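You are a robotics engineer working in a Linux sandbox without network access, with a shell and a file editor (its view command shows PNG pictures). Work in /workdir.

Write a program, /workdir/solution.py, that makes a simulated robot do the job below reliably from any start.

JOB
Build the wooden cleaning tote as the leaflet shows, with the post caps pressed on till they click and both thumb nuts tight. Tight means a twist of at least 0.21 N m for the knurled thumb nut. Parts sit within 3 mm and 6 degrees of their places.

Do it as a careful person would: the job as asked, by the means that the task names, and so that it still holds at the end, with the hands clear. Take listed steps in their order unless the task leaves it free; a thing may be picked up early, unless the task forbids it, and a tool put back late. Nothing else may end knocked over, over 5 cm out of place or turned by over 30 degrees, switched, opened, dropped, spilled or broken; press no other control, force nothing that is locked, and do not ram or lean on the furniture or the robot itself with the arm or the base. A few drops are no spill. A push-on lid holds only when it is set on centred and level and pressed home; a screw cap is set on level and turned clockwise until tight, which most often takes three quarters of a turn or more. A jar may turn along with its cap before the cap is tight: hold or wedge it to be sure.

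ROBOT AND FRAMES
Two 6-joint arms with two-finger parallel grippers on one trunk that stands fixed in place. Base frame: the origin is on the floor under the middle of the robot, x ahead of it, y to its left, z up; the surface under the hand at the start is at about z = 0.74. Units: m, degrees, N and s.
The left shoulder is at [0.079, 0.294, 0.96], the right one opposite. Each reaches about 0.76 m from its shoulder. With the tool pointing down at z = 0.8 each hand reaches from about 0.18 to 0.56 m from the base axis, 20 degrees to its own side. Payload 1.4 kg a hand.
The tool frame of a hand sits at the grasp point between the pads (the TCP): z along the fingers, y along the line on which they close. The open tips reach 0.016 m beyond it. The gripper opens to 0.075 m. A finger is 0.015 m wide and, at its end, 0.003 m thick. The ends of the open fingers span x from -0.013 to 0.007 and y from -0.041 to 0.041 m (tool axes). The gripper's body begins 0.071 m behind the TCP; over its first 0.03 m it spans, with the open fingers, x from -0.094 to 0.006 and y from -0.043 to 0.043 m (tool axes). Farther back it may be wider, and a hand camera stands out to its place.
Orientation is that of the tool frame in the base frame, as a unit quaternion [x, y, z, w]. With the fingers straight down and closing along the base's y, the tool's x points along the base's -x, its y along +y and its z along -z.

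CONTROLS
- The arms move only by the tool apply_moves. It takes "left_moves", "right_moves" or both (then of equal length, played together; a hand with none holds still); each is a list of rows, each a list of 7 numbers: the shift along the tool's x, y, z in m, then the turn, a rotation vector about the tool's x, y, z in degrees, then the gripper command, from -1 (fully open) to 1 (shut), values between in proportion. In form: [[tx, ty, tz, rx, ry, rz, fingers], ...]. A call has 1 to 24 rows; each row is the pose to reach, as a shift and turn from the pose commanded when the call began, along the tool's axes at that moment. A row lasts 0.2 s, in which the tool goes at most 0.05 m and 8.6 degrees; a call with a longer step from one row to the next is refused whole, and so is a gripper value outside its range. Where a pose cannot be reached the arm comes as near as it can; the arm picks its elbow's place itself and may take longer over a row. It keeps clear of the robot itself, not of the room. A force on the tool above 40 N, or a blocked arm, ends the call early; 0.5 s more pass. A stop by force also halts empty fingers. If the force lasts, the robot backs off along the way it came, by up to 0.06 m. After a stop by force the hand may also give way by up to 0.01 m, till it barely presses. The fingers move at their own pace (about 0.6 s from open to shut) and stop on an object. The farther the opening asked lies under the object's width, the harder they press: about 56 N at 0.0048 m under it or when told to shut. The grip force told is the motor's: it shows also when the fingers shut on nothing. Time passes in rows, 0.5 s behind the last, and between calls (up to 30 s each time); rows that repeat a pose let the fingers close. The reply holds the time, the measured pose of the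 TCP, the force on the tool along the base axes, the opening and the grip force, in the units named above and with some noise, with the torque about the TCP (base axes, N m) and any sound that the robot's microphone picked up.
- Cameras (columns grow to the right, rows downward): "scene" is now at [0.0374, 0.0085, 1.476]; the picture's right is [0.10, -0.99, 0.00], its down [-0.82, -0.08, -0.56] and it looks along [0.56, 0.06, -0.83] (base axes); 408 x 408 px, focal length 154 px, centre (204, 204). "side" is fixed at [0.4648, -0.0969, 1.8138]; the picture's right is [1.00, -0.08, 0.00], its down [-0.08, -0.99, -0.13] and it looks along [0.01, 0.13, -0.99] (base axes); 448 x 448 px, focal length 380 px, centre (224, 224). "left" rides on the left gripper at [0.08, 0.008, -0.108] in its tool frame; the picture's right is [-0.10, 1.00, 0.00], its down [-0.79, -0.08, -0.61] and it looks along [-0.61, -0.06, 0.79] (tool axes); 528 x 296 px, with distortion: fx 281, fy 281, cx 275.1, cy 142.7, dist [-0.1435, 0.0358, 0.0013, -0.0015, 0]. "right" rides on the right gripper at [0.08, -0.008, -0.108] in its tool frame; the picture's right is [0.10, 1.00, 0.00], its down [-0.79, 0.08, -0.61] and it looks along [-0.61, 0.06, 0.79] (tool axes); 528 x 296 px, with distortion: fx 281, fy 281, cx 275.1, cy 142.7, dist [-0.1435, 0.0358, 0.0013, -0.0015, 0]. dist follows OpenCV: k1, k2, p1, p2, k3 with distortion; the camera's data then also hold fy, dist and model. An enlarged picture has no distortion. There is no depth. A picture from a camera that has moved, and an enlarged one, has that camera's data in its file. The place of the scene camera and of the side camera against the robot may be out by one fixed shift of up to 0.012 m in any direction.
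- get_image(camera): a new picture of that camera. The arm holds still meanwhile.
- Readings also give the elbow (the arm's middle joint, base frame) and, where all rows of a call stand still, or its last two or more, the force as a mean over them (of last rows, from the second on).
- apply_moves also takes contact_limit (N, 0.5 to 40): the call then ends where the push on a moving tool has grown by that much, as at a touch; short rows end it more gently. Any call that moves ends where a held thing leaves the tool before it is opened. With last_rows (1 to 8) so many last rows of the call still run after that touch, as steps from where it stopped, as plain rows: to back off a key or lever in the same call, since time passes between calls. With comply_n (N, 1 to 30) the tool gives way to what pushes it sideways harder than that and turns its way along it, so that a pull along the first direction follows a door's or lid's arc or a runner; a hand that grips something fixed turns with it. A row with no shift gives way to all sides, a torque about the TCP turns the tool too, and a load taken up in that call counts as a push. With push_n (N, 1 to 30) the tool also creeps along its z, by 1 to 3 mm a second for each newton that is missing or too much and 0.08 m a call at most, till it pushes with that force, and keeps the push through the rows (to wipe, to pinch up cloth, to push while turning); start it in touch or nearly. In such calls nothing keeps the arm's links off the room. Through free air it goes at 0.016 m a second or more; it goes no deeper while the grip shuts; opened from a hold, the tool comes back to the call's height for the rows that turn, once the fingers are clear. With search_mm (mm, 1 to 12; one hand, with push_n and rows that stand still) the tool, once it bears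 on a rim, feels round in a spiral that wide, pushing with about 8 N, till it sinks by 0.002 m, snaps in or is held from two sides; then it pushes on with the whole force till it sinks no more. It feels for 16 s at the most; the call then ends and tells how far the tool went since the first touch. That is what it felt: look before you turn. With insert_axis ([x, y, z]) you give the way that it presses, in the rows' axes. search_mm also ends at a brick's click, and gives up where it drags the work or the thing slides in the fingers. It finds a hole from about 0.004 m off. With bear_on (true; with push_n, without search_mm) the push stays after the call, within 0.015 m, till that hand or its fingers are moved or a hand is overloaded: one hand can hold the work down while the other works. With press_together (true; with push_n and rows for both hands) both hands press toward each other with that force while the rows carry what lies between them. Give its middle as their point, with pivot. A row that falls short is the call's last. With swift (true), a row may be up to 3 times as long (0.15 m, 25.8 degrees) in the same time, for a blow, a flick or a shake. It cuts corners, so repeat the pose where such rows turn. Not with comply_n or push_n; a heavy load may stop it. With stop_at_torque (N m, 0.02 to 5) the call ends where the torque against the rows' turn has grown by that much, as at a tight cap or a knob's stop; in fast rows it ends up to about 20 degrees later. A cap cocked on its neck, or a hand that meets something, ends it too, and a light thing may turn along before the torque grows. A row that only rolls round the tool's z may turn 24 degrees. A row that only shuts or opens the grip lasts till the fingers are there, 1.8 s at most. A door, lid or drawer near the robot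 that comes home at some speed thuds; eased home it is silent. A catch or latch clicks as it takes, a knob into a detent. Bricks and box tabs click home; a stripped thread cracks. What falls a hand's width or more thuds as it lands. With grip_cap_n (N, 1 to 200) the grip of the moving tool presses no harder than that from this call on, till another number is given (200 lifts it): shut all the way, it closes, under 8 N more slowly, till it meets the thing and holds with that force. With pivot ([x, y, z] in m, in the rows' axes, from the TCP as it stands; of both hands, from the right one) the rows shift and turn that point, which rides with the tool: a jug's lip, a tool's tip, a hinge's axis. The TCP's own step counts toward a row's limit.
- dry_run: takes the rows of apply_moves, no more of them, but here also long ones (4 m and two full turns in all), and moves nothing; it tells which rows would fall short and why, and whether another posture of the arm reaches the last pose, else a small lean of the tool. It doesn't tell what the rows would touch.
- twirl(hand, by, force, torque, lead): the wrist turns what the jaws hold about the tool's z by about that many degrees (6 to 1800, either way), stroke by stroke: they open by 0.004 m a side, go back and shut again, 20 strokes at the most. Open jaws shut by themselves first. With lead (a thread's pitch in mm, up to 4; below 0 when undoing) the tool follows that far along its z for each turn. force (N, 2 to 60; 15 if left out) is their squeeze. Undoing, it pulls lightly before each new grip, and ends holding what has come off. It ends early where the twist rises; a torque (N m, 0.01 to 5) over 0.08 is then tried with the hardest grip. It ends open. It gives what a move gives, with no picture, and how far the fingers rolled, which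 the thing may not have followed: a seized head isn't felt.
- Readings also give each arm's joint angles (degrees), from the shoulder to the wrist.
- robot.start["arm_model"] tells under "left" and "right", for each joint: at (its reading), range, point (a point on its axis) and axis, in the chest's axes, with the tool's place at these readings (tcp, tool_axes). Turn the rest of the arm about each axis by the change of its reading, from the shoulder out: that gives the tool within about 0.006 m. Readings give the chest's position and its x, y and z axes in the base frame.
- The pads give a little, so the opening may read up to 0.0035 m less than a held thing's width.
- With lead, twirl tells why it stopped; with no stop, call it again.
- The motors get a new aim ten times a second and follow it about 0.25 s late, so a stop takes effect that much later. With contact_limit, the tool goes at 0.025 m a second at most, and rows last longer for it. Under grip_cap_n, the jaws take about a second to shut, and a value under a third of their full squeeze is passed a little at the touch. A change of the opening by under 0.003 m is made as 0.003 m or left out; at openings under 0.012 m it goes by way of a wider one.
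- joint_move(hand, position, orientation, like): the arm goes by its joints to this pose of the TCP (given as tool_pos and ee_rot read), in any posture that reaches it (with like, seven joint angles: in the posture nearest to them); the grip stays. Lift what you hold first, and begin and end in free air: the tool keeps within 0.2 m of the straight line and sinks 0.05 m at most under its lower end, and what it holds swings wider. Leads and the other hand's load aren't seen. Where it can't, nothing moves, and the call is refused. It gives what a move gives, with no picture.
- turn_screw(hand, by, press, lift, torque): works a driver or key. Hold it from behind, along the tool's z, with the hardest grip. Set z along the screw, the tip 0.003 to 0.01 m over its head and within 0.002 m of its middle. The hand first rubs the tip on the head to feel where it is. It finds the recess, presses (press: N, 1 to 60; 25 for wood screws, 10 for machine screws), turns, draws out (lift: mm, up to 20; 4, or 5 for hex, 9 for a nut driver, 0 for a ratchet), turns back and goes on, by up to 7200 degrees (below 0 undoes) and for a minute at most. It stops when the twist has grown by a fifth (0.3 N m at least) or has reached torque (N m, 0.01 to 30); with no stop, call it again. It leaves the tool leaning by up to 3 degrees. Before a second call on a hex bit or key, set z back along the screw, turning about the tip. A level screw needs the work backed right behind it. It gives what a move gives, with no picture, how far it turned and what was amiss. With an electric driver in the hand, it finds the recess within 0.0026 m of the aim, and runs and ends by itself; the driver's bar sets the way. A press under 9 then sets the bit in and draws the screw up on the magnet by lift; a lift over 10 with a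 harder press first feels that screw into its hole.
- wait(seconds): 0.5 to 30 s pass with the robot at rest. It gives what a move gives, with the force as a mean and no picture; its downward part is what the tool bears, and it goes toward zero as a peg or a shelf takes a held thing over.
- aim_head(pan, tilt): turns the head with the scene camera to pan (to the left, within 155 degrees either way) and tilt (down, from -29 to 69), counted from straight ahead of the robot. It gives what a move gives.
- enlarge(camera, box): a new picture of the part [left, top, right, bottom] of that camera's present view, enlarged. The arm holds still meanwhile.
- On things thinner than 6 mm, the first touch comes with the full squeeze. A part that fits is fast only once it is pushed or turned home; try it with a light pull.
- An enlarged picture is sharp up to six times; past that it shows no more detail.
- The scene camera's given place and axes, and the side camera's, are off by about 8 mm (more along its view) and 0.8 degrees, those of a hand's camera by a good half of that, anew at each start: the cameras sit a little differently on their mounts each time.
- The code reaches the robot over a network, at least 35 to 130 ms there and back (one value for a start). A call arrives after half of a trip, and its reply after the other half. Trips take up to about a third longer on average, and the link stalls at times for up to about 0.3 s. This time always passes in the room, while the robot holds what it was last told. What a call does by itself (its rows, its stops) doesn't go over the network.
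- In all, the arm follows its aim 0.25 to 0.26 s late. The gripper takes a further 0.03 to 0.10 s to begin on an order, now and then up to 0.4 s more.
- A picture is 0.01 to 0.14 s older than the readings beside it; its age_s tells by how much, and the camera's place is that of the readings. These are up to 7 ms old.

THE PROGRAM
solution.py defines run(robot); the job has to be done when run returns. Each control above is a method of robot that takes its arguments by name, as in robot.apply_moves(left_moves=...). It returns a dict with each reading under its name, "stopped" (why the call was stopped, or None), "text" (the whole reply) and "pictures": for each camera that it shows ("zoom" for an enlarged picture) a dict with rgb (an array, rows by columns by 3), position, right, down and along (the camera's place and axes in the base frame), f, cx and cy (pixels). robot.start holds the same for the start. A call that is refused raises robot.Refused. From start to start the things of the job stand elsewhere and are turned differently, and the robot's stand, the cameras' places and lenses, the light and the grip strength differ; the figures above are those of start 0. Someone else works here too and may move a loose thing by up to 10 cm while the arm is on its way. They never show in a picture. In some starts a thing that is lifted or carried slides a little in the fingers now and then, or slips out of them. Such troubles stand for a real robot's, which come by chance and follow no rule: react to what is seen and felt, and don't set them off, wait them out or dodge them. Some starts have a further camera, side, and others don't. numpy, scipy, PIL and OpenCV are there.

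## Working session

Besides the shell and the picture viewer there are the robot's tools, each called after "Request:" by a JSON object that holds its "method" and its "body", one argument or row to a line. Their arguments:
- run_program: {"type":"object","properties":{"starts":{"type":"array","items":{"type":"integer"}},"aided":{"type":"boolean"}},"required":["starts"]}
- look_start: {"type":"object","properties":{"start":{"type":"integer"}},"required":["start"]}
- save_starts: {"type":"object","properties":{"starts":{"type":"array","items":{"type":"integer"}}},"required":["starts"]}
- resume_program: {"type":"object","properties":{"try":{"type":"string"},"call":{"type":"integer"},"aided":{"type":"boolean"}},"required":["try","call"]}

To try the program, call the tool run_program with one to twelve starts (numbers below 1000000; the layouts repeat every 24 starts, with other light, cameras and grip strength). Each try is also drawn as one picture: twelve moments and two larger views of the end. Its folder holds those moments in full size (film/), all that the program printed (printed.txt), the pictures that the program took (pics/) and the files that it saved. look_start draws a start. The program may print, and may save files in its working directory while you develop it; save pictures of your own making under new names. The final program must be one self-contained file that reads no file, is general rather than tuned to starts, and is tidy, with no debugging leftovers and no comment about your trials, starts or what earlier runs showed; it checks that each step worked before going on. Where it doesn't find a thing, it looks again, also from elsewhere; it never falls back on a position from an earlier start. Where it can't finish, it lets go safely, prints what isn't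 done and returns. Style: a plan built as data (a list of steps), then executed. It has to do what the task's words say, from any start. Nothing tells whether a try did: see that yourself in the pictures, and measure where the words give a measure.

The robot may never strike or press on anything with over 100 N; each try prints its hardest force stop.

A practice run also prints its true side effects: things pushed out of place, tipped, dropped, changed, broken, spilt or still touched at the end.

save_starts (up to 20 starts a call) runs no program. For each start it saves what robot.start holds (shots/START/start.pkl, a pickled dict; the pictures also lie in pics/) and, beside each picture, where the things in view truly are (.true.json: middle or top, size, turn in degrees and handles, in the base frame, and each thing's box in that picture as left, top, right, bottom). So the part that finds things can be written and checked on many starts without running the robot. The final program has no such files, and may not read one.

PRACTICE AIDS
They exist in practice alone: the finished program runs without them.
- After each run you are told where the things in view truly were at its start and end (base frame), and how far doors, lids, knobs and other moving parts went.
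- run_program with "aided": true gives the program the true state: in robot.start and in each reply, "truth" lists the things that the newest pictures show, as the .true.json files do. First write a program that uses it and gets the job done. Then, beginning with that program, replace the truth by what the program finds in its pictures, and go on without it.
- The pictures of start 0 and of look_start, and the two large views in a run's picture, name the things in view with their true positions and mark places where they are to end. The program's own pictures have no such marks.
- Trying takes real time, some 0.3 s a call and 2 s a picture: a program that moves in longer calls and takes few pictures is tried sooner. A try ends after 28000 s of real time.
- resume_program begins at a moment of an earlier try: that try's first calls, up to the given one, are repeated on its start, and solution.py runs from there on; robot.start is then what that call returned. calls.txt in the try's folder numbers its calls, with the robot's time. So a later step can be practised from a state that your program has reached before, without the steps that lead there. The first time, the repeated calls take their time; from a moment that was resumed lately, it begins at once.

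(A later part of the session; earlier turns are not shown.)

```bash
cd /workdir && wc -l src/* && cat src/00_head.py src/10_kin.py src/20_shapes.py
```

```text
   112 src/00_head.py
    64 src/10_kin.py
   227 src/20_shapes.py
   215 src/30_vision.py
   117 src/35_filter.py
   228 src/38_world.py
   118 src/40_space.py
   180 src/50_arm.py
   303 src/60_choose.py
   335 src/70_job.py
   274 src/75_insert.py
    55 src/80_plan.py
  2228 total
"""Builds the wooden cleaning tote with a two-armed robot.

The cameras feed one Kalman filter that holds the arms' joint errors, the
cameras' mounts and the pose of every part; it is corrected by fitting edge
models to the pictures.  The job is a list of steps (PLAN) that run() executes.
Units are metres and radians unless a name says otherwise.
"""
import itertools
from collections import namedtuple

import cv2
import numpy as np
from scipy.spatial import ConvexHull
from scipy.spatial.transform import Rotation

MM = 1e-3
DEG = np.pi / 180
TABLE_Z = 0.74
UP = np.array([0.0, 0.0, 1.0])


class Trouble(Exception):
    """An attempt did not work out; the step may be tried again."""


# ---------------------------------------------------------------- geometry

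def pose(p=(0, 0, 0), rot=None):
    T = np.eye(4)
    T[:3, 3] = p
    if rot is not None:
        T[:3, :3] = rot
    return T


def shift(x=0.0, y=0.0, z=0.0):
    """A translation; arrays give a stack of them."""
    p = np.stack(np.broadcast_arrays(x, y, z), -1)
    T = np.tile(np.eye(4), p.shape[:-1] + (1, 1))
    T[..., :3, 3] = p
    return T


def turn(axis, angle):
    """A rotation about the x, y or z axis; an array gives a stack of them."""
    i, j = {"x": (1, 2), "y": (2, 0), "z": (0, 1)}[axis]
    T = np.tile(np.eye(4), np.shape(angle) + (1, 1))
    T[..., i, i] = T[..., j, j] = np.cos(angle)
    T[..., j, i] = np.sin(angle)
    T[..., i, j] = -np.sin(angle)
    return T


def inverse(T):
    out = np.zeros_like(T)
    out[..., :3, :3] = np.swapaxes(T[..., :3, :3], -1, -2)
    out[..., :3, 3] = -(out[..., :3, :3] @ T[..., :3, 3:])[..., 0]
    out[..., 3, 3] = 1
    return out


def apply(T, points):
    return points @ np.swapaxes(T[..., :3, :3], -1, -2) + (T[:3, 3] if T.ndim == 2 else T[..., None, :3, 3])


def from_twist(v):
    """The pose for a shift and a rotation vector."""
    return pose(v[:3], Rotation.from_rotvec(v[3:]).as_matrix())


def to_twist(T):
    return np.r_[T[:3, 3], Rotation.from_matrix(T[:3, :3]).as_rotvec()]


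def between(A, B, share):
    return A @ from_twist(to_twist(inverse(A) @ B) * share)


def raised(T, height):
    return shift(z=height) @ T


def adjoint(T):
    """Carries a small twist from the axes of T into those of its parent."""
    A = np.zeros((6, 6))
    A[:3, :3] = A[3:, 3:] = T[:3, :3]
    A[:3, 3:] = np.cross(T[:3, 3], T[:3, :3].T).T
    return A


def heading(T):
    return np.arctan2(T[..., 1, 0], T[..., 0, 0])


def planar(T):
    """The place and the heading of a pose, without its height and its tilt."""
    return shift(T[0, 3], T[1, 3]) @ turn("z", heading(T))


def wrap(angle, period=2 * np.pi):
    return (angle + period / 2) % period - period / 2


def norm(v):
    return np.linalg.norm(v, axis=-1)


def spread(mm, deg):
    """The covariance of a pose from its deviations along and about x, y and z."""
    return np.diag(np.r_[np.broadcast_to(mm, 3) * MM, np.broadcast_to(deg, 3) * DEG] ** 2)


# -------------------------------------------------------------- kinematics

SIDES = {"left": 1, "right": -1}
UPPER_ARM, FOREARM, ELBOW_OFFSET, WRIST = 0.264, 0.245, 0.06, 0.0738
TOOL = shift(0.044, 0, 0.1663)
JOINT_AXES = "zyyyxz"
JOINT_LOW = np.array([-125, -45, 32, -87, -70, -115]) * DEG
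JOINT_HIGH = np.array([125, 100, 170, 87, 70, 115]) * DEG
JOINT_SPARE = np.array([8, 8, 14, 8, 8, 8]) * DEG
JOINT_EASE = np.array([20, 15, 28, 10, 30, 20]) * DEG


def chain(side, q):
    """The frames of the six joints and of the tool, for one posture or many."""
    links = (shift(0.06, 0.3 * SIDES[side], 0.96), shift(0.02), shift(z=UPPER_ARM),
             shift(-ELBOW_OFFSET, 0, FOREARM), shift(z=WRIST), np.eye(4))
    frames, T = [], np.eye(4)
    for k, (link, axis) in enumerate(zip(links, JOINT_AXES)):
        T = T @ link @ turn(axis, q[..., k])
        frames.append(T)
    return frames + [T @ TOOL]


def forward(side, q):
    return chain(side, q)[-1]


def backward(side, T):
    """The elbow-up posture for tool poses T; not a number where out of reach."""
    w = (T @ inverse(TOOL))[..., :3, 3] - (0.06, 0.3 * SIDES[side], 0.96)
    q1 = np.arctan2(w[..., 1], w[..., 0])
    local = turn("z", -q1) @ T
    pitch = np.arctan2(local[..., 0, 2], local[..., 2, 2]) % (2 * np.pi)
    q5 = -np.arcsin(np.clip(local[..., 1, 2], -1, 1))
    q6 = np.arctan2(local[..., 1, 0], local[..., 1, 1])
    r = norm(w[..., :2]) - 0.02 - WRIST * np.sin(pitch)
    z = w[..., 2] - WRIST * np.cos(pitch)
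    lower = np.hypot(FOREARM, ELBOW_OFFSET)
    cosine = (r * r + z * z - UPPER_ARM ** 2 - lower ** 2) / (2 * UPPER_ARM * lower)
    bend = np.arccos(np.where(np.abs(cosine) < 1, cosine, np.nan))
    q2 = np.arctan2(r, z) - np.arctan2(lower * np.sin(bend), UPPER_ARM + lower * np.cos(bend))
    q3 = bend + np.arctan2(ELBOW_OFFSET, FOREARM)
    return np.stack([q1, q2, q3, pitch - q2 - q3, q5, q6], -1)


def strain(q):
    """How near postures come to the ends of the joints' ranges; infinite beyond them."""
    spare = np.minimum(q - JOINT_LOW, JOINT_HIGH - q) / JOINT_EASE
    return np.where((spare > 0.1).all(-1), 2 * (np.maximum(1 - spare, 0) ** 2).sum(-1), np.inf)


def joint_twists(side, q):
    """The twist of the tool, in its own axes, for a turn of each joint."""
    frames = chain(side, q)
    back = inverse(frames[-1])
    return np.stack([adjoint(back @ F)[:, 3 + "xyz".index(a)] for F, a in zip(frames, JOINT_AXES)], 1)


def pointing(p, yaw, tilt=0.0):
    """A tool pose at p: fingers down and leaning by tilt towards yaw, the camera behind them."""
    p = np.asarray(p)
    return shift(p[..., 0], p[..., 1], p[..., 2]) @ turn("z", yaw) @ turn("y", np.pi - np.asarray(tilt))


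# ------------------------------------------------------------------ shapes

class Shape:
    """Edges to look for, and the boxes and tubes that hide them.  Sizes are given in mm."""

    def __init__(self, core=()):
        self.core = np.reshape(core, (-1, 3)) * MM
        self.points, self.tangents = np.zeros((0, 3)), np.zeros((0, 3))
        self.boxes, self.tubes = np.zeros((0, 2, 3)), np.zeros((0, 5))

    def path(self, corners, closed=False):
        corners = np.array(corners, float)
        for a, b in zip(corners, np.roll(corners, -1, 0) if closed else corners[1:]):
            length = norm(b - a)
            n = max(1, round(length))
            self.points = np.vstack([self.points, (a + np.outer(np.arange(n) + 0.5, b - a) / n) * MM])
            self.tangents = np.vstack([self.tangents, np.tile((b - a) / length, (n, 1))])

    def level(self, outline, *heights):
        for z in heights:
            self.path([(x, y, z) for x, y in outline], closed=True)

    def ring(self, r, *heights, at=(0, 0)):
        t = np.linspace(0, 2 * np.pi, round(6 * r) + 6, endpoint=False)
        self.level(np.c_[np.cos(t), np.sin(t)] * r * (1 + t[1] ** 2 / 8) + at, *heights)

    def solid(self, x, y, z):
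        self.boxes = np.vstack([self.boxes, [np.sort([x, y, z]).T * MM]])

    def block(self, x, y, z):
        outline = [(x[0], y[0]), (x[1], y[0]), (x[1], y[1]), (x[0], y[1])]
        self.level(outline, *z)
        for corner in outline:
            self.path([(*corner, h) for h in z])
        self.solid(x, y, z)

    def tube(self, r, z, at=(0, 0)):
        self.tubes = np.vstack([self.tubes, np.array([*at, r, *z]) * MM])

    def plate(self, x, y, r, z):
        """A board with round corners."""
        t = np.linspace(0, np.pi / 2, 7)
        signs = ((1, 1), (-1, 1), (-1, -1), (1, -1))
        self.level([(i * (x - r) + r * np.cos(a + k * np.pi / 2), j * (y - r) + r * np.sin(a + k * np.pi / 2))
                    for k, (i, j) in enumerate(signs) for a in t], *z)
        self.solid((r - x, x - r), (-y, y), z)
        self.solid((-x, x), (r - y, y - r), z)

    def post(self, z, at=(0, 0)):
        half = 11.8
        quarter = np.array([(7, 3), (half, 3), (half, half), (3, half), (3, 7)])
        outline = np.vstack([quarter @ np.linalg.matrix_power([[0, 1], [-1, 0]], k) for k in range(4)])
        self.level(outline + at, *z)
        for corner in outline[np.abs(outline).max(1) == half] + at:
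            self.path([(*corner, h) for h in z])
        self.solid(np.add((-7, 7), at[0]), np.add((-7, 7), at[1]), z)
        for i, j in itertools.product((1, -1), repeat=2):
            self.solid(np.array((3, half)) * i + at[0], np.array((3, half)) * j + at[1], z)

    def include(self, other, T):
        """Adds another shape, which may be turned by right angles about z."""
        self.points = np.vstack([self.points, apply(T, other.points)])
        self.tangents = np.vstack([self.tangents, other.tangents @ T[:3, :3].T])
        self.boxes = np.vstack([self.boxes, np.sort(apply(T, other.boxes), 1)])
        self.tubes = np.vstack([self.tubes, other.tubes + np.r_[T[:2, 3], 0, T[2, 3], T[2, 3]]])

    def bounds(self):
        across = self.tubes[:, 2:3] * (1, 1, 0)
        corners = np.vstack([self.boxes.reshape(-1, 3), self.tubes[:, [0, 1, 3]] - across,
                             self.tubes[:, [0, 1, 4]] + across])
        return corners.min(0), corners.max(0)

    def corners(self):
        return np.array(list(itertools.product(*np.transpose(self.bounds()))))

    def ball(self):
        """The middle and the radius of a ball around the shape."""
        low, high = self.bounds()
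        return (low + high) / 2, norm(high - low) / 2

    def distance(self, points):
        """How far each point is from the solids; negative within them."""
        beyond = [np.maximum(low - points, points - high) for low, high in self.boxes]
        beyond += [np.c_[norm(points[:, :2] - (x, y)) - r, np.maximum(z0 - points[:, 2], points[:, 2] - z1)]
                   for x, y, r, z0, z1 in self.tubes]
        return np.min([norm(np.maximum(b, 0)) + np.minimum(b.max(1), 0) for b in beyond], 0)

    def edges(self, eye):
        """Points and tangents of the edges, with the outlines of tubes as seen from eye."""
        points, tangents = [self.points], [self.tangents]
        for x, y, r, z0, z1 in self.tubes:
            towards = np.arctan2(eye[1] - y, eye[0] - x)
            aside = np.arccos(r / max(r, np.hypot(eye[1] - y, eye[0] - x)))
            z = np.arange(z0 + MM / 2, z1, MM)
            for a in (towards - aside, towards + aside):
                points.append(np.stack(np.broadcast_arrays(x + r * np.cos(a), y + r * np.sin(a), z), 1))
                tangents.append(np.tile(UP, (len(z), 1)))
        return np.vstack(points), np.vstack(tangents)

    def hides(self, points, eye, grown=-0.1 * MM):
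        """Which of the points cannot be seen from eye."""
        ray = eye - points
        ray[np.abs(ray) < 1e-9] = 1e-9
        a = (self.boxes[:, None, 0] - grown - points) / ray
        b = (self.boxes[:, None, 1] + grown - points) / ray
        enter, leave = [np.minimum(a, b).max(2)], [np.maximum(a, b).min(2)]
        flat = (ray[:, :2] ** 2).sum(1)
        for x, y, r, z0, z1 in self.tubes:
            off = points[:, :2] - (x, y)
            mid = -(off * ray[:, :2]).sum(1) / flat
            half = np.sqrt(np.maximum(mid ** 2 - ((off ** 2).sum(1) - (r + grown) ** 2) / flat, 0))
            a, b = (z0 - grown - points[:, 2]) / ray[:, 2], (z1 + grown - points[:, 2]) / ray[:, 2]
            enter.append(np.maximum(mid - half, np.minimum(a, b)))
            leave.append(np.minimum(mid + half, np.maximum(a, b)))
        enter, leave = np.vstack(enter), np.vstack(leave)
        return ((leave > np.maximum(enter, 0)) & (enter < 1)).any(0)


CORNERS = [(i * 110, j * 55) for i in (1, -1) for j in (1, -1)]
MIDDLES = [(0, 55), (0, -55)]


def base_shape():
    s = Shape([(x, y, 15) for x in (-80, -40, 40, 80) for y in (-60, -20, 20, 60)])
    s.plate(131.75, 76.75, 7.8, (2, 15))
    for at in CORNERS:
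        s.level(np.array([(13, 13), (-13, 13), (-13, -13), (13, -13)]) + at, 15)
        s.tube(2.9, (15, 95.5), at)
    for at in MIDDLES:
        s.post((15, 89.7), at)
        s.tube(6, (89.7, 165.1), at)
        s.tube(3.8, (165.1, 190.2), at)
        s.ring(6, 89.7, 165.1, at=at)
        s.ring(3.7, 190.2, at=at)
    return s


def post_shape():
    s = Shape([(0, 0, z) for z in range(-35, 40, 7)])
    s.post((-39.8, 39.8))
    s.ring(4, -39.8, 39.8)
    return s


def panel_shape():
    s = Shape([(x, 0, z) for x in (-36, -18, 0, 18, 36) for z in (-20, 0, 20, 32)])
    s.block((-47.5, 47.5), (-2, 2), (-37, 37))
    # Seen edge on, the short edges alone tell where a panel ends; so they count several times.
    for x, z, _ in itertools.product((-47.5, 47.5), (-37, 37), range(5)):
        s.path([(x, -1.5, z), (x, 1.5, z)])
    return s


def cap_shape():
    s = Shape(list(itertools.product((-6, 0, 6), (-6, 0, 6), (0,))))
    s.tube(14, (-11, -0.6))
    s.tube(12, (-0.6, 7.3))
    s.solid((-6, 6), (-6, 6), (7.3, 10.5))
    s.ring(14, -11, -0.6)
    s.ring(12, 7.3)
    return s


def nut_shape():
    s = Shape(list(itertools.product((-8, 8), (-8, 0, 8), (0, 5))))
    s.tube(13.9, (-3.6, 7.5))
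    s.tube(9, (-7.5, -3.6))
    s.ring(14, -3.6, 7.5)
    s.ring(9, -7.5)
    s.ring(4.4, -7.5, 7.5)
    return s


def bar_shape():
    s = Shape([(x, y, 0) for x in (-66, -42, -20, 0, 20, 42, 66) for y in (-6, 6)])
    s.plate(73.9, 12.9, 7.7, (-7, 6.7))
    for x in (-55, 55):
        s.ring(4.7, -7, 6.7, at=(x, 0))
    return s


RACK_SLOTS = np.arange(-3, 4) * 34
RACK_SEATS = [shift(0, y * MM, 43 * MM) for y in RACK_SLOTS]


def rack_shape():
    s = Shape()
    s.block((-40, 40), (-122, 122), (0, 6))
    for y, side in itertools.product(RACK_SLOTS, (1, -1)):
        s.block((-36, 36), (y + side * 3, y + side * 11), (6, 26))
    return s


def leaflet_shape():
    s = Shape()
    s.path([(0, -210, 1), (0, 210, 1), (0, 210, 305), (0, -210, 305)], closed=True)
    s.solid((0, 40), (-210, 210), (0, 305))
    return s


def box_shape(x, y, z):
    s = Shape()
    s.solid(x, y, z)
    return s


STAND = box_shape((-80, 157), (-415, 415), (790, 890))
UNSEEN = box_shape((250, 750), (-400, 400), (740, 930))


FINGER_BACK = np.array([(6.85, 0, 14.4), (7, 2.7, 15.6), (7.25, 7.67, -12.7), (7.3, 21.1, -44.9)])
FINGER_FRONT = np.array([(6.85, 0, 14.4), (-3.3, 0, 14.4), (-15.9, 0, 1.35), (-22.7, 0.5, -6.1), (-38, 1.5, -23.15)])
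FINGER_ROOT = np.array([(20, 0, -68), (20, 24, -68), (-60, 0, -50), (-60, 24, -60)])


def finger_points(points, gap):
    """The same points on both fingers, in mm."""
    return [(points + (0, gap / MM / 2, 0)) * (1, side, 1) for side in (1, -1)]


def fingers_shape(gap):
    s = Shape()
    for outline in finger_points(FINGER_BACK, gap) + finger_points(FINGER_FRONT, gap):
        s.path(outline)
    return s
```

```bash
cd /workdir && cat src/40_space.py src/50_arm.py
```

```text
# -------------------------------------------------------------- free space

def balls(radius, *points):
    return np.array([(*p, radius) for p in points], float)


FINGER_BALLS = np.vstack([
    balls(1.5, (5.5, 1.5, 14.5), (-2, 1.5, 13.5), (-8, 1.5, 7.5), (-14, 1.5, 1)),
    balls(2.5, (4.5, 2.5, 6), (-3, 2.5, 3)),
    balls(3.5, (3.5, 3.5, -3), (-7, 3.5, -5), (-18, 3.5, -7)),
    balls(5, (2, 5, -15), (-11, 5, -16), (-25, 5, -17)),
    balls(8, (0, 8, -30), (-17, 8, -30), (-34, 8, -30)),
    balls(11, (0, 11, -47), (-22, 11, -47), (-46, 11, -47), (8, 11, -60), (-18, 11, -66), (-42, 11, -66),
          (-66, 11, -72), (-86, 11, -74))])
HAND_BALLS = np.vstack([
    balls(15, *itertools.product((-81, -56, -32, -7), (-30, 0, 30), (-86,))),
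    balls(45, (-44, 0, -125), (-44, 0, -166)),
    balls(10, (12, 0, -124), (30, 0, -124), (48, 0, -123), (66, 0, -123))])
WRIST_BALLS = balls(38, (-45, 0, 74)) * MM
FOREARM_BALLS = balls(45, (0, 0, 0), (-60, 0, 70), (-60, 0, 130), (-60, 0, 190), (-60, 0, 245)) * MM


def filling(shape, T):
    """Balls that fill the box around a small part at pose T."""
    low, high = shape.bounds()
    radius = (high - low).min() / 2
    axes = [np.linspace(a + radius, b - radius, 1 + round((b - a - 2 * radius) / 0.016)) for a, b in zip(low, high)]
    centres = apply(T, np.array(list(itertools.product(*axes))))
    return np.c_[centres, np.full(len(centres), radius * 1.1)]


class Space:
    """The room that an arm has with a given opening and load, among the known things but those named."""

    FAR = 0.04

    def __init__(self, world, tool, gap, load=None, but=()):
        self.tool, self.side, self.table_z = tool, tool.side, world.table.world()[2, 3]
        self.obstacles = [(thing.shape, thing.world()) for thing in world.things
                          if thing.known() and thing is not load and thing not in but]
        if not world.base.known():
            self.obstacles.append((UNSEEN, np.eye(4)))
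        fingers = [np.c_[points, FINGER_BALLS[:, 3]] for points in finger_points(FINGER_BALLS[:, :3], gap)]
        hand = np.vstack([*fingers, HAND_BALLS, balls(21, (88, 8 * SIDES[self.side], -119))]) * MM
        carried = filling(load.shape, load.T) if load else np.zeros((0, 4))
        self.parts = ((6, np.vstack([carried, hand])), (3, WRIST_BALLS), (2, FOREARM_BALLS))
        self.radii = np.concatenate([part[:, 3] for _, part in self.parts])
        self.may_touch = (self.radii < 4 * MM) | (np.arange(len(self.radii)) < len(carried))

    def room(self, q):
        """For each posture the least distance to anything (negative out of reach) and the height over the table."""
        read = self.tool.as_read(q)
        ok = ((read > JOINT_LOW - 8 * DEG) & (read < JOINT_HIGH + 2 * DEG)).all(-1)
        room, height = np.full(ok.shape, -1.0), np.zeros(ok.shape)
        frames = chain(self.side, q[ok])
        centres = np.concatenate([apply(frames[k], part[:, :3]) for k, part in self.parts], -2)
        radii = np.broadcast_to(self.radii, centres.shape[:2])
        heights = centres[..., 2] - radii - self.table_z
        gaps = np.where(self.may_touch & (heights > 0), self.FAR, np.minimum(heights, self.FAR))
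        for shape, T in self.obstacles:
            corners = apply(T, shape.corners())
            near = heights + self.table_z < corners[:, 2].max() + self.FAR
            near[near] = (np.abs(centres[near] - corners.mean(0)) - radii[near][:, None]
                          < np.ptp(corners, axis=0) / 2 + self.FAR).all(1)
            if near.any():
                gaps[near] = np.minimum(gaps[near], shape.distance(apply(inverse(T), centres[near])) - radii[near])
        room[ok], height[ok] = gaps.min(1), heights.min(1)
        return room, height

    def reach(self, T, heights=(0,)):
        """The strain of holding the tool at poses T, each raised by each of the heights."""
        return np.max([strain(self.tool.as_read(backward(self.side, raised(T, h)))) for h in heights], 0)

    def effort(self, T, heights=(0,), wanted=0.015):
        """The same, plus a cost for having less room than wanted; infinite where the arm does not fit."""
        cost = self.reach(T, heights)
        ok = np.isfinite(cost)
        if ok.any():
            room = self.room(backward(self.side, np.array([raised(T[ok], h) for h in heights])))[0].min(0)
            cost[ok] += np.where(room > wanted / 10, 3 * np.maximum(1 - room / wanted, 0) ** 2, np.inf)
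        return cost

    def route(self, start, goal, wanted=0.03):
        """Four postures from start to goal; the way between them keeps the wanted distance wherever it can."""
        ends = np.array([start, goal])
        (end_room, end_height), end_places = self.room(ends), forward(self.side, ends)[:, :3, 3]
        least = min(wanted / 2.5, end_room.min() - 1.5 * MM)

        def costs(routes):
            t = np.linspace(0, 1, count)[:, None]
            q = routes[:, :-1, None] * (1 - t) + routes[:, 1:, None] * t
            places = forward(self.side, q)[..., :3, 3]
            steps = norm(np.diff(places, axis=2)) + 0.05 * norm(np.diff(q, axis=2))
            room, height = (value[..., 1:] for value in self.room(q))
            needed = (end_room - 3 * MM + 0.2 * norm(places[..., 1:, None, :] - end_places)).min(-1)
            lack = np.maximum(np.minimum(needed, 0.9 * wanted) - room, 0).max((1, 2))
            burden = 30 * np.maximum(1 - room / wanted, 0) ** 2 + 10 * np.maximum(1 - height / 0.11, 0) ** 2
            burden = (steps * burden).sum((1, 2))
            blocked = ((room < least) | (height < min(0, end_height.min() - MM))).any((1, 2))
            return np.c_[steps.sum((1, 2)) + burden + 300 * lack + 1000 * blocked, burden, lack]

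        best = start + np.outer(np.linspace(0, 1, 4), goal - start)
        count = int(np.clip(norm(goal - start) / (5 * DEG), 8, 22))
        lowest, burden, lack = costs(best[None])[0]
        for k, scale in enumerate((1, 0.6, 0.3, 0.6) * 6):
            if lowest < 1000 and lack < k * 0.3 * MM + 1e-6 and (burden < 0.15 or k >= 4):
                break
            routes = np.repeat(best[None], 16, 0)
            routes[:, 1:3] += RANDOM.normal((0, -6, -4, 0, 0, 0), (12, 12, 12, 12, 4, 12), (16, 2, 6)) * DEG * scale
            routes[:, 1:3] = np.clip(routes[:, 1:3], JOINT_LOW + JOINT_SPARE, JOINT_HIGH - JOINT_SPARE)
            found = costs(routes)
            if found[:, 0].min() < lowest:
                best, (lowest, burden, lack) = routes[found[:, 0].argmin()], found[found[:, 0].argmin()]
        if lowest >= 1000:
            raise Trouble("there is no free way for the arm")
        return best


# --------------------------------------------------------------------- arm

FULL_GAP = 0.075
PARKED = np.array([85, -3, 108, 75, 0, 0]) * DEG
FAST, STEADY, GENTLE = 0.15, 0.06, 0.025


class Arm:
    """Moves one arm and takes its pictures.  Poses are true ones unless they are called read or commanded."""

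    def __init__(self, robot, world, side):
        self.robot, self.world, self.side = robot, world, side
        self.reply = robot.start
        self.command = self.read()
        self.opening = self.gap()
        self.parked = self.snapped = False
        self.tool = Tool(world.belief, side, backward(side, self.command))
        self.mount = inverse(self.command) @ camera_pose(robot.start["pictures"][side])
        self.camera = Camera(world.belief, self.tool, self.mount, spread((3, 3, 5.5), 0.3))

    def read(self):
        turned = Rotation.from_quat(self.reply[self.side + "_ee_rot"]).as_matrix()
        return pose(self.reply[self.side + "_tool_pos"], turned)

    def gap(self):
        return self.reply[self.side + "_finger_gap"]

    def twist(self):
        """The torque about the vertical that resists a clockwise turn."""
        return self.reply[self.side + "_torque"][2]

    def load(self):
        return next(iter(self.world.children(self.tool)), None)

    def holds(self, width):
        return self.opening == 0 and abs(self.gap() - width) < min(4 * MM, 0.6 * width)

    def space(self, gap=None, but=()):
        return Space(self.world, self.tool, self.gap() if gap is None else gap, self.load(), but)

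    def aim(self, T):
        """What is read when the tool truly is at T."""
        q = backward(self.side, T)
        if not np.isfinite(q).all():
            raise Trouble("a place is out of reach")
        return forward(self.side, self.tool.as_read(q))

    def note(self, reply):
        self.reply, self.parked = reply, False
        self.snapped |= any(line.startswith("heard") and ("snap" in line or "click" in line)
                            for line in reply["text"].splitlines())
        q = backward(self.side, self.read())
        if np.isfinite(q).all():
            self.tool.moved(q)

    def send(self, commands, torque=None):
        """Plays a row for each commanded pose, and more rows where a step is too long for one.

        With a torque, the rows end where the twist has grown by that much; the result tells whether they did.
        """
        fingers = float(np.clip(1 - 2 * self.opening / FULL_GAP, -1, 1))
        options, poses = {"stop_at_torque": torque} if torque else {}, []
        for A, B in zip([self.command, *commands], commands):
            step = to_twist(inverse(A) @ B)
            count = 1 + int(max(norm(step[:3]) / 0.04, norm(step[3:]) / (7.6 * DEG)))
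            poses += [between(A, B, (k + 1) / count) for k in range(count)]
        for first in range(0, len(poses), 24):
            batch = poses[first:first + 24]
            twists = [to_twist(inverse(self.command) @ T) for T in batch]
            rows = [[*map(float, v[:3]), *map(float, v[3:] / DEG), fingers] for v in twists]
            self.note(self.robot.apply_moves(**{self.side + "_moves": rows}, **options))
            stop = self.reply["stopped"] or ("out of reach" in self.reply["text"] and "at the end of its reach")
            self.command = self.read() if stop else batch[-1]
            if stop and torque and "torque" in stop:
                return True
            if stop:
                raise Trouble("the arm was " + stop)
        return False

    def follow(self, commands, speed):
        """Leads the command through some poses, at one speed in m/s or one for each, starting and ending gently."""
        commands = [self.command, *commands]
        legs = np.array([to_twist(inverse(A) @ B) for A, B in zip(commands, commands[1:])])
        lengths = np.maximum(norm(legs[:, :3]), 0.25 * norm(legs[:, 3:])) + 1e-9
        marks = np.r_[0, np.cumsum(lengths / speed)]
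        count = int(np.ceil(marks[-1] / 0.2)) + 2 * (lengths.sum() > 0.02)
        pace = np.minimum(np.minimum(np.arange(count) + 1, count - np.arange(count)), 3)
        places = np.interp(np.cumsum(pace) / pace.sum() * marks[-1], marks, np.arange(len(marks)))
        self.send([between(commands[k], commands[k + 1], t - k) for t in places for k in [min(int(t), len(legs) - 1)]])

    def keep_up(self, most):
        """Takes the push off and gives up if the hand trails its command by more than friction explains."""
        if norm(self.command[:3, 3] - self.read()[:3, 3] - 3 * MM * UP) > most:
            self.follow([self.read()], STEADY)
            raise Trouble("something holds the hand back")

    def swing(self, q):
        """Goes round all that is known to a posture, the slower the less room there is."""
        space = self.space(max(self.gap(), self.opening))
        route = space.route(self.tool.true(self.tool.q), q)
        postures = np.linspace(route[:-1], route[1:], 11, axis=1)[:, 1:].reshape(-1, 6)
        self.command = self.read()
        self.follow(forward(self.side, self.tool.as_read(postures)), np.clip(4.5 * space.room(postures)[0], STEADY, FAST))
        self.keep_up(0.03)

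    def travel(self, T):
        self.swing(self.tool.true(backward(self.side, self.aim(T))))

    def park(self):
        if not self.parked:
            self.swing(PARKED * (SIDES[self.side], 1, 1, 1, 1, 1))
            self.parked = True

    def glide(self, T, speed=STEADY):
        """Goes straight to T, by as much as the tool is away from it."""
        start = self.tool.world()
        self.command = self.read()
        self.follow([self.aim(between(start, T, share)) for share in (0.25, 0.5, 0.75, 1)], speed)

    def rise(self, height, speed=STEADY):
        """Goes straight up, as far as the arm reaches and no nearer to anything overhead."""
        poses = raised(self.tool.world(), np.linspace(0, height, 12))
        room = self.space().room(backward(self.side, poses))[0]
        blocked = (room < -0.5) | ((room < 4 * MM) & (room < np.maximum.accumulate(room) - 4 * MM))
        self.glide(poses[max(0, blocked.argmax() - 1) if blocked.any() else -1], speed)

    def miss(self, T, points):
        """How far points that ride with the tool are from where they would be with the tool at T."""
        return apply(self.tool.world(), points) - apply(T, points)

    def settle(self, T, points, across, height, tries=6):
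        """Works against sag and friction until the points are within the given distances of their places."""
        for _ in range(tries):
            miss = self.miss(T, points)
            if norm(miss[:, :2]).max() < across and np.abs(miss[:, 2]).max() < height:
                return True
            self.send([self.command @ from_twist(0.75 * to_twist(inverse(self.read()) @ self.aim(T)))])
            self.keep_up(0.022)
        return False

    def grip(self, opening):
        self.opening = opening
        self.send([self.command])

    def snap(self, box=None):
        if box is None:
            data = self.robot.get_image(camera=self.side)["pictures"][self.side]
        else:
            data = self.robot.enlarge(camera=self.side, box=[int(v) for v in box])["pictures"]["zoom"]
        self.tool.moved(backward(self.side, camera_pose(data) @ inverse(self.mount)))
        return Picture(data, self.camera)

    def look(self, around=None, radius=0.0):
        """A picture with the hand masked out, enlarged around a point if one is given."""
        box = None
        if around is not None:
            lens = self.robot.start["pictures"][self.side]
            point = apply(inverse(self.camera.world()), around)
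            size = np.array(lens["rgb"].shape[1::-1])
            half = size * np.clip(lens["f"] * radius / point[2] / size[1], 0.1, 0.5)
            middle = np.clip(point[:2] / point[2] * lens["f"] + (lens["cx"], lens["cy"]), half, size - half)
            box = np.r_[middle - half, middle + half]
        picture = self.snap(box)
        tips = np.vstack([FINGER_BACK[:3], FINGER_FRONT[:4]])
        roots = np.vstack([FINGER_BACK[2:], FINGER_FRONT[3:], FINGER_ROOT, [(7, 0, -13)]])
        body = np.array([(x, y, z) for x, z in ((-60, -25), (-40, -100)) for y in (-100, 100)])
        for points in finger_points(tips, self.gap()) + finger_points(roots, self.gap()) + [body]:
            picture.cover(apply(inverse(self.camera.T), points * MM))
        return picture

    def find_fingers(self):
        """Learns where the camera sits on the hand."""
        for opening, box in ((0.008, (140, 80, 410, 230)), (0.037, (140, 80, 410, 230)), (FULL_GAP, None)):
            self.grip(opening)
            picture = self.snap(box)
            match = Fit(picture, fingers_shape(self.gap()), *self.world.belief.relative(self.tool, self.camera)[:2]).best()
            if match and match.score > 0.6:
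                self.world.belief.update(self.tool, self.camera, match)
```

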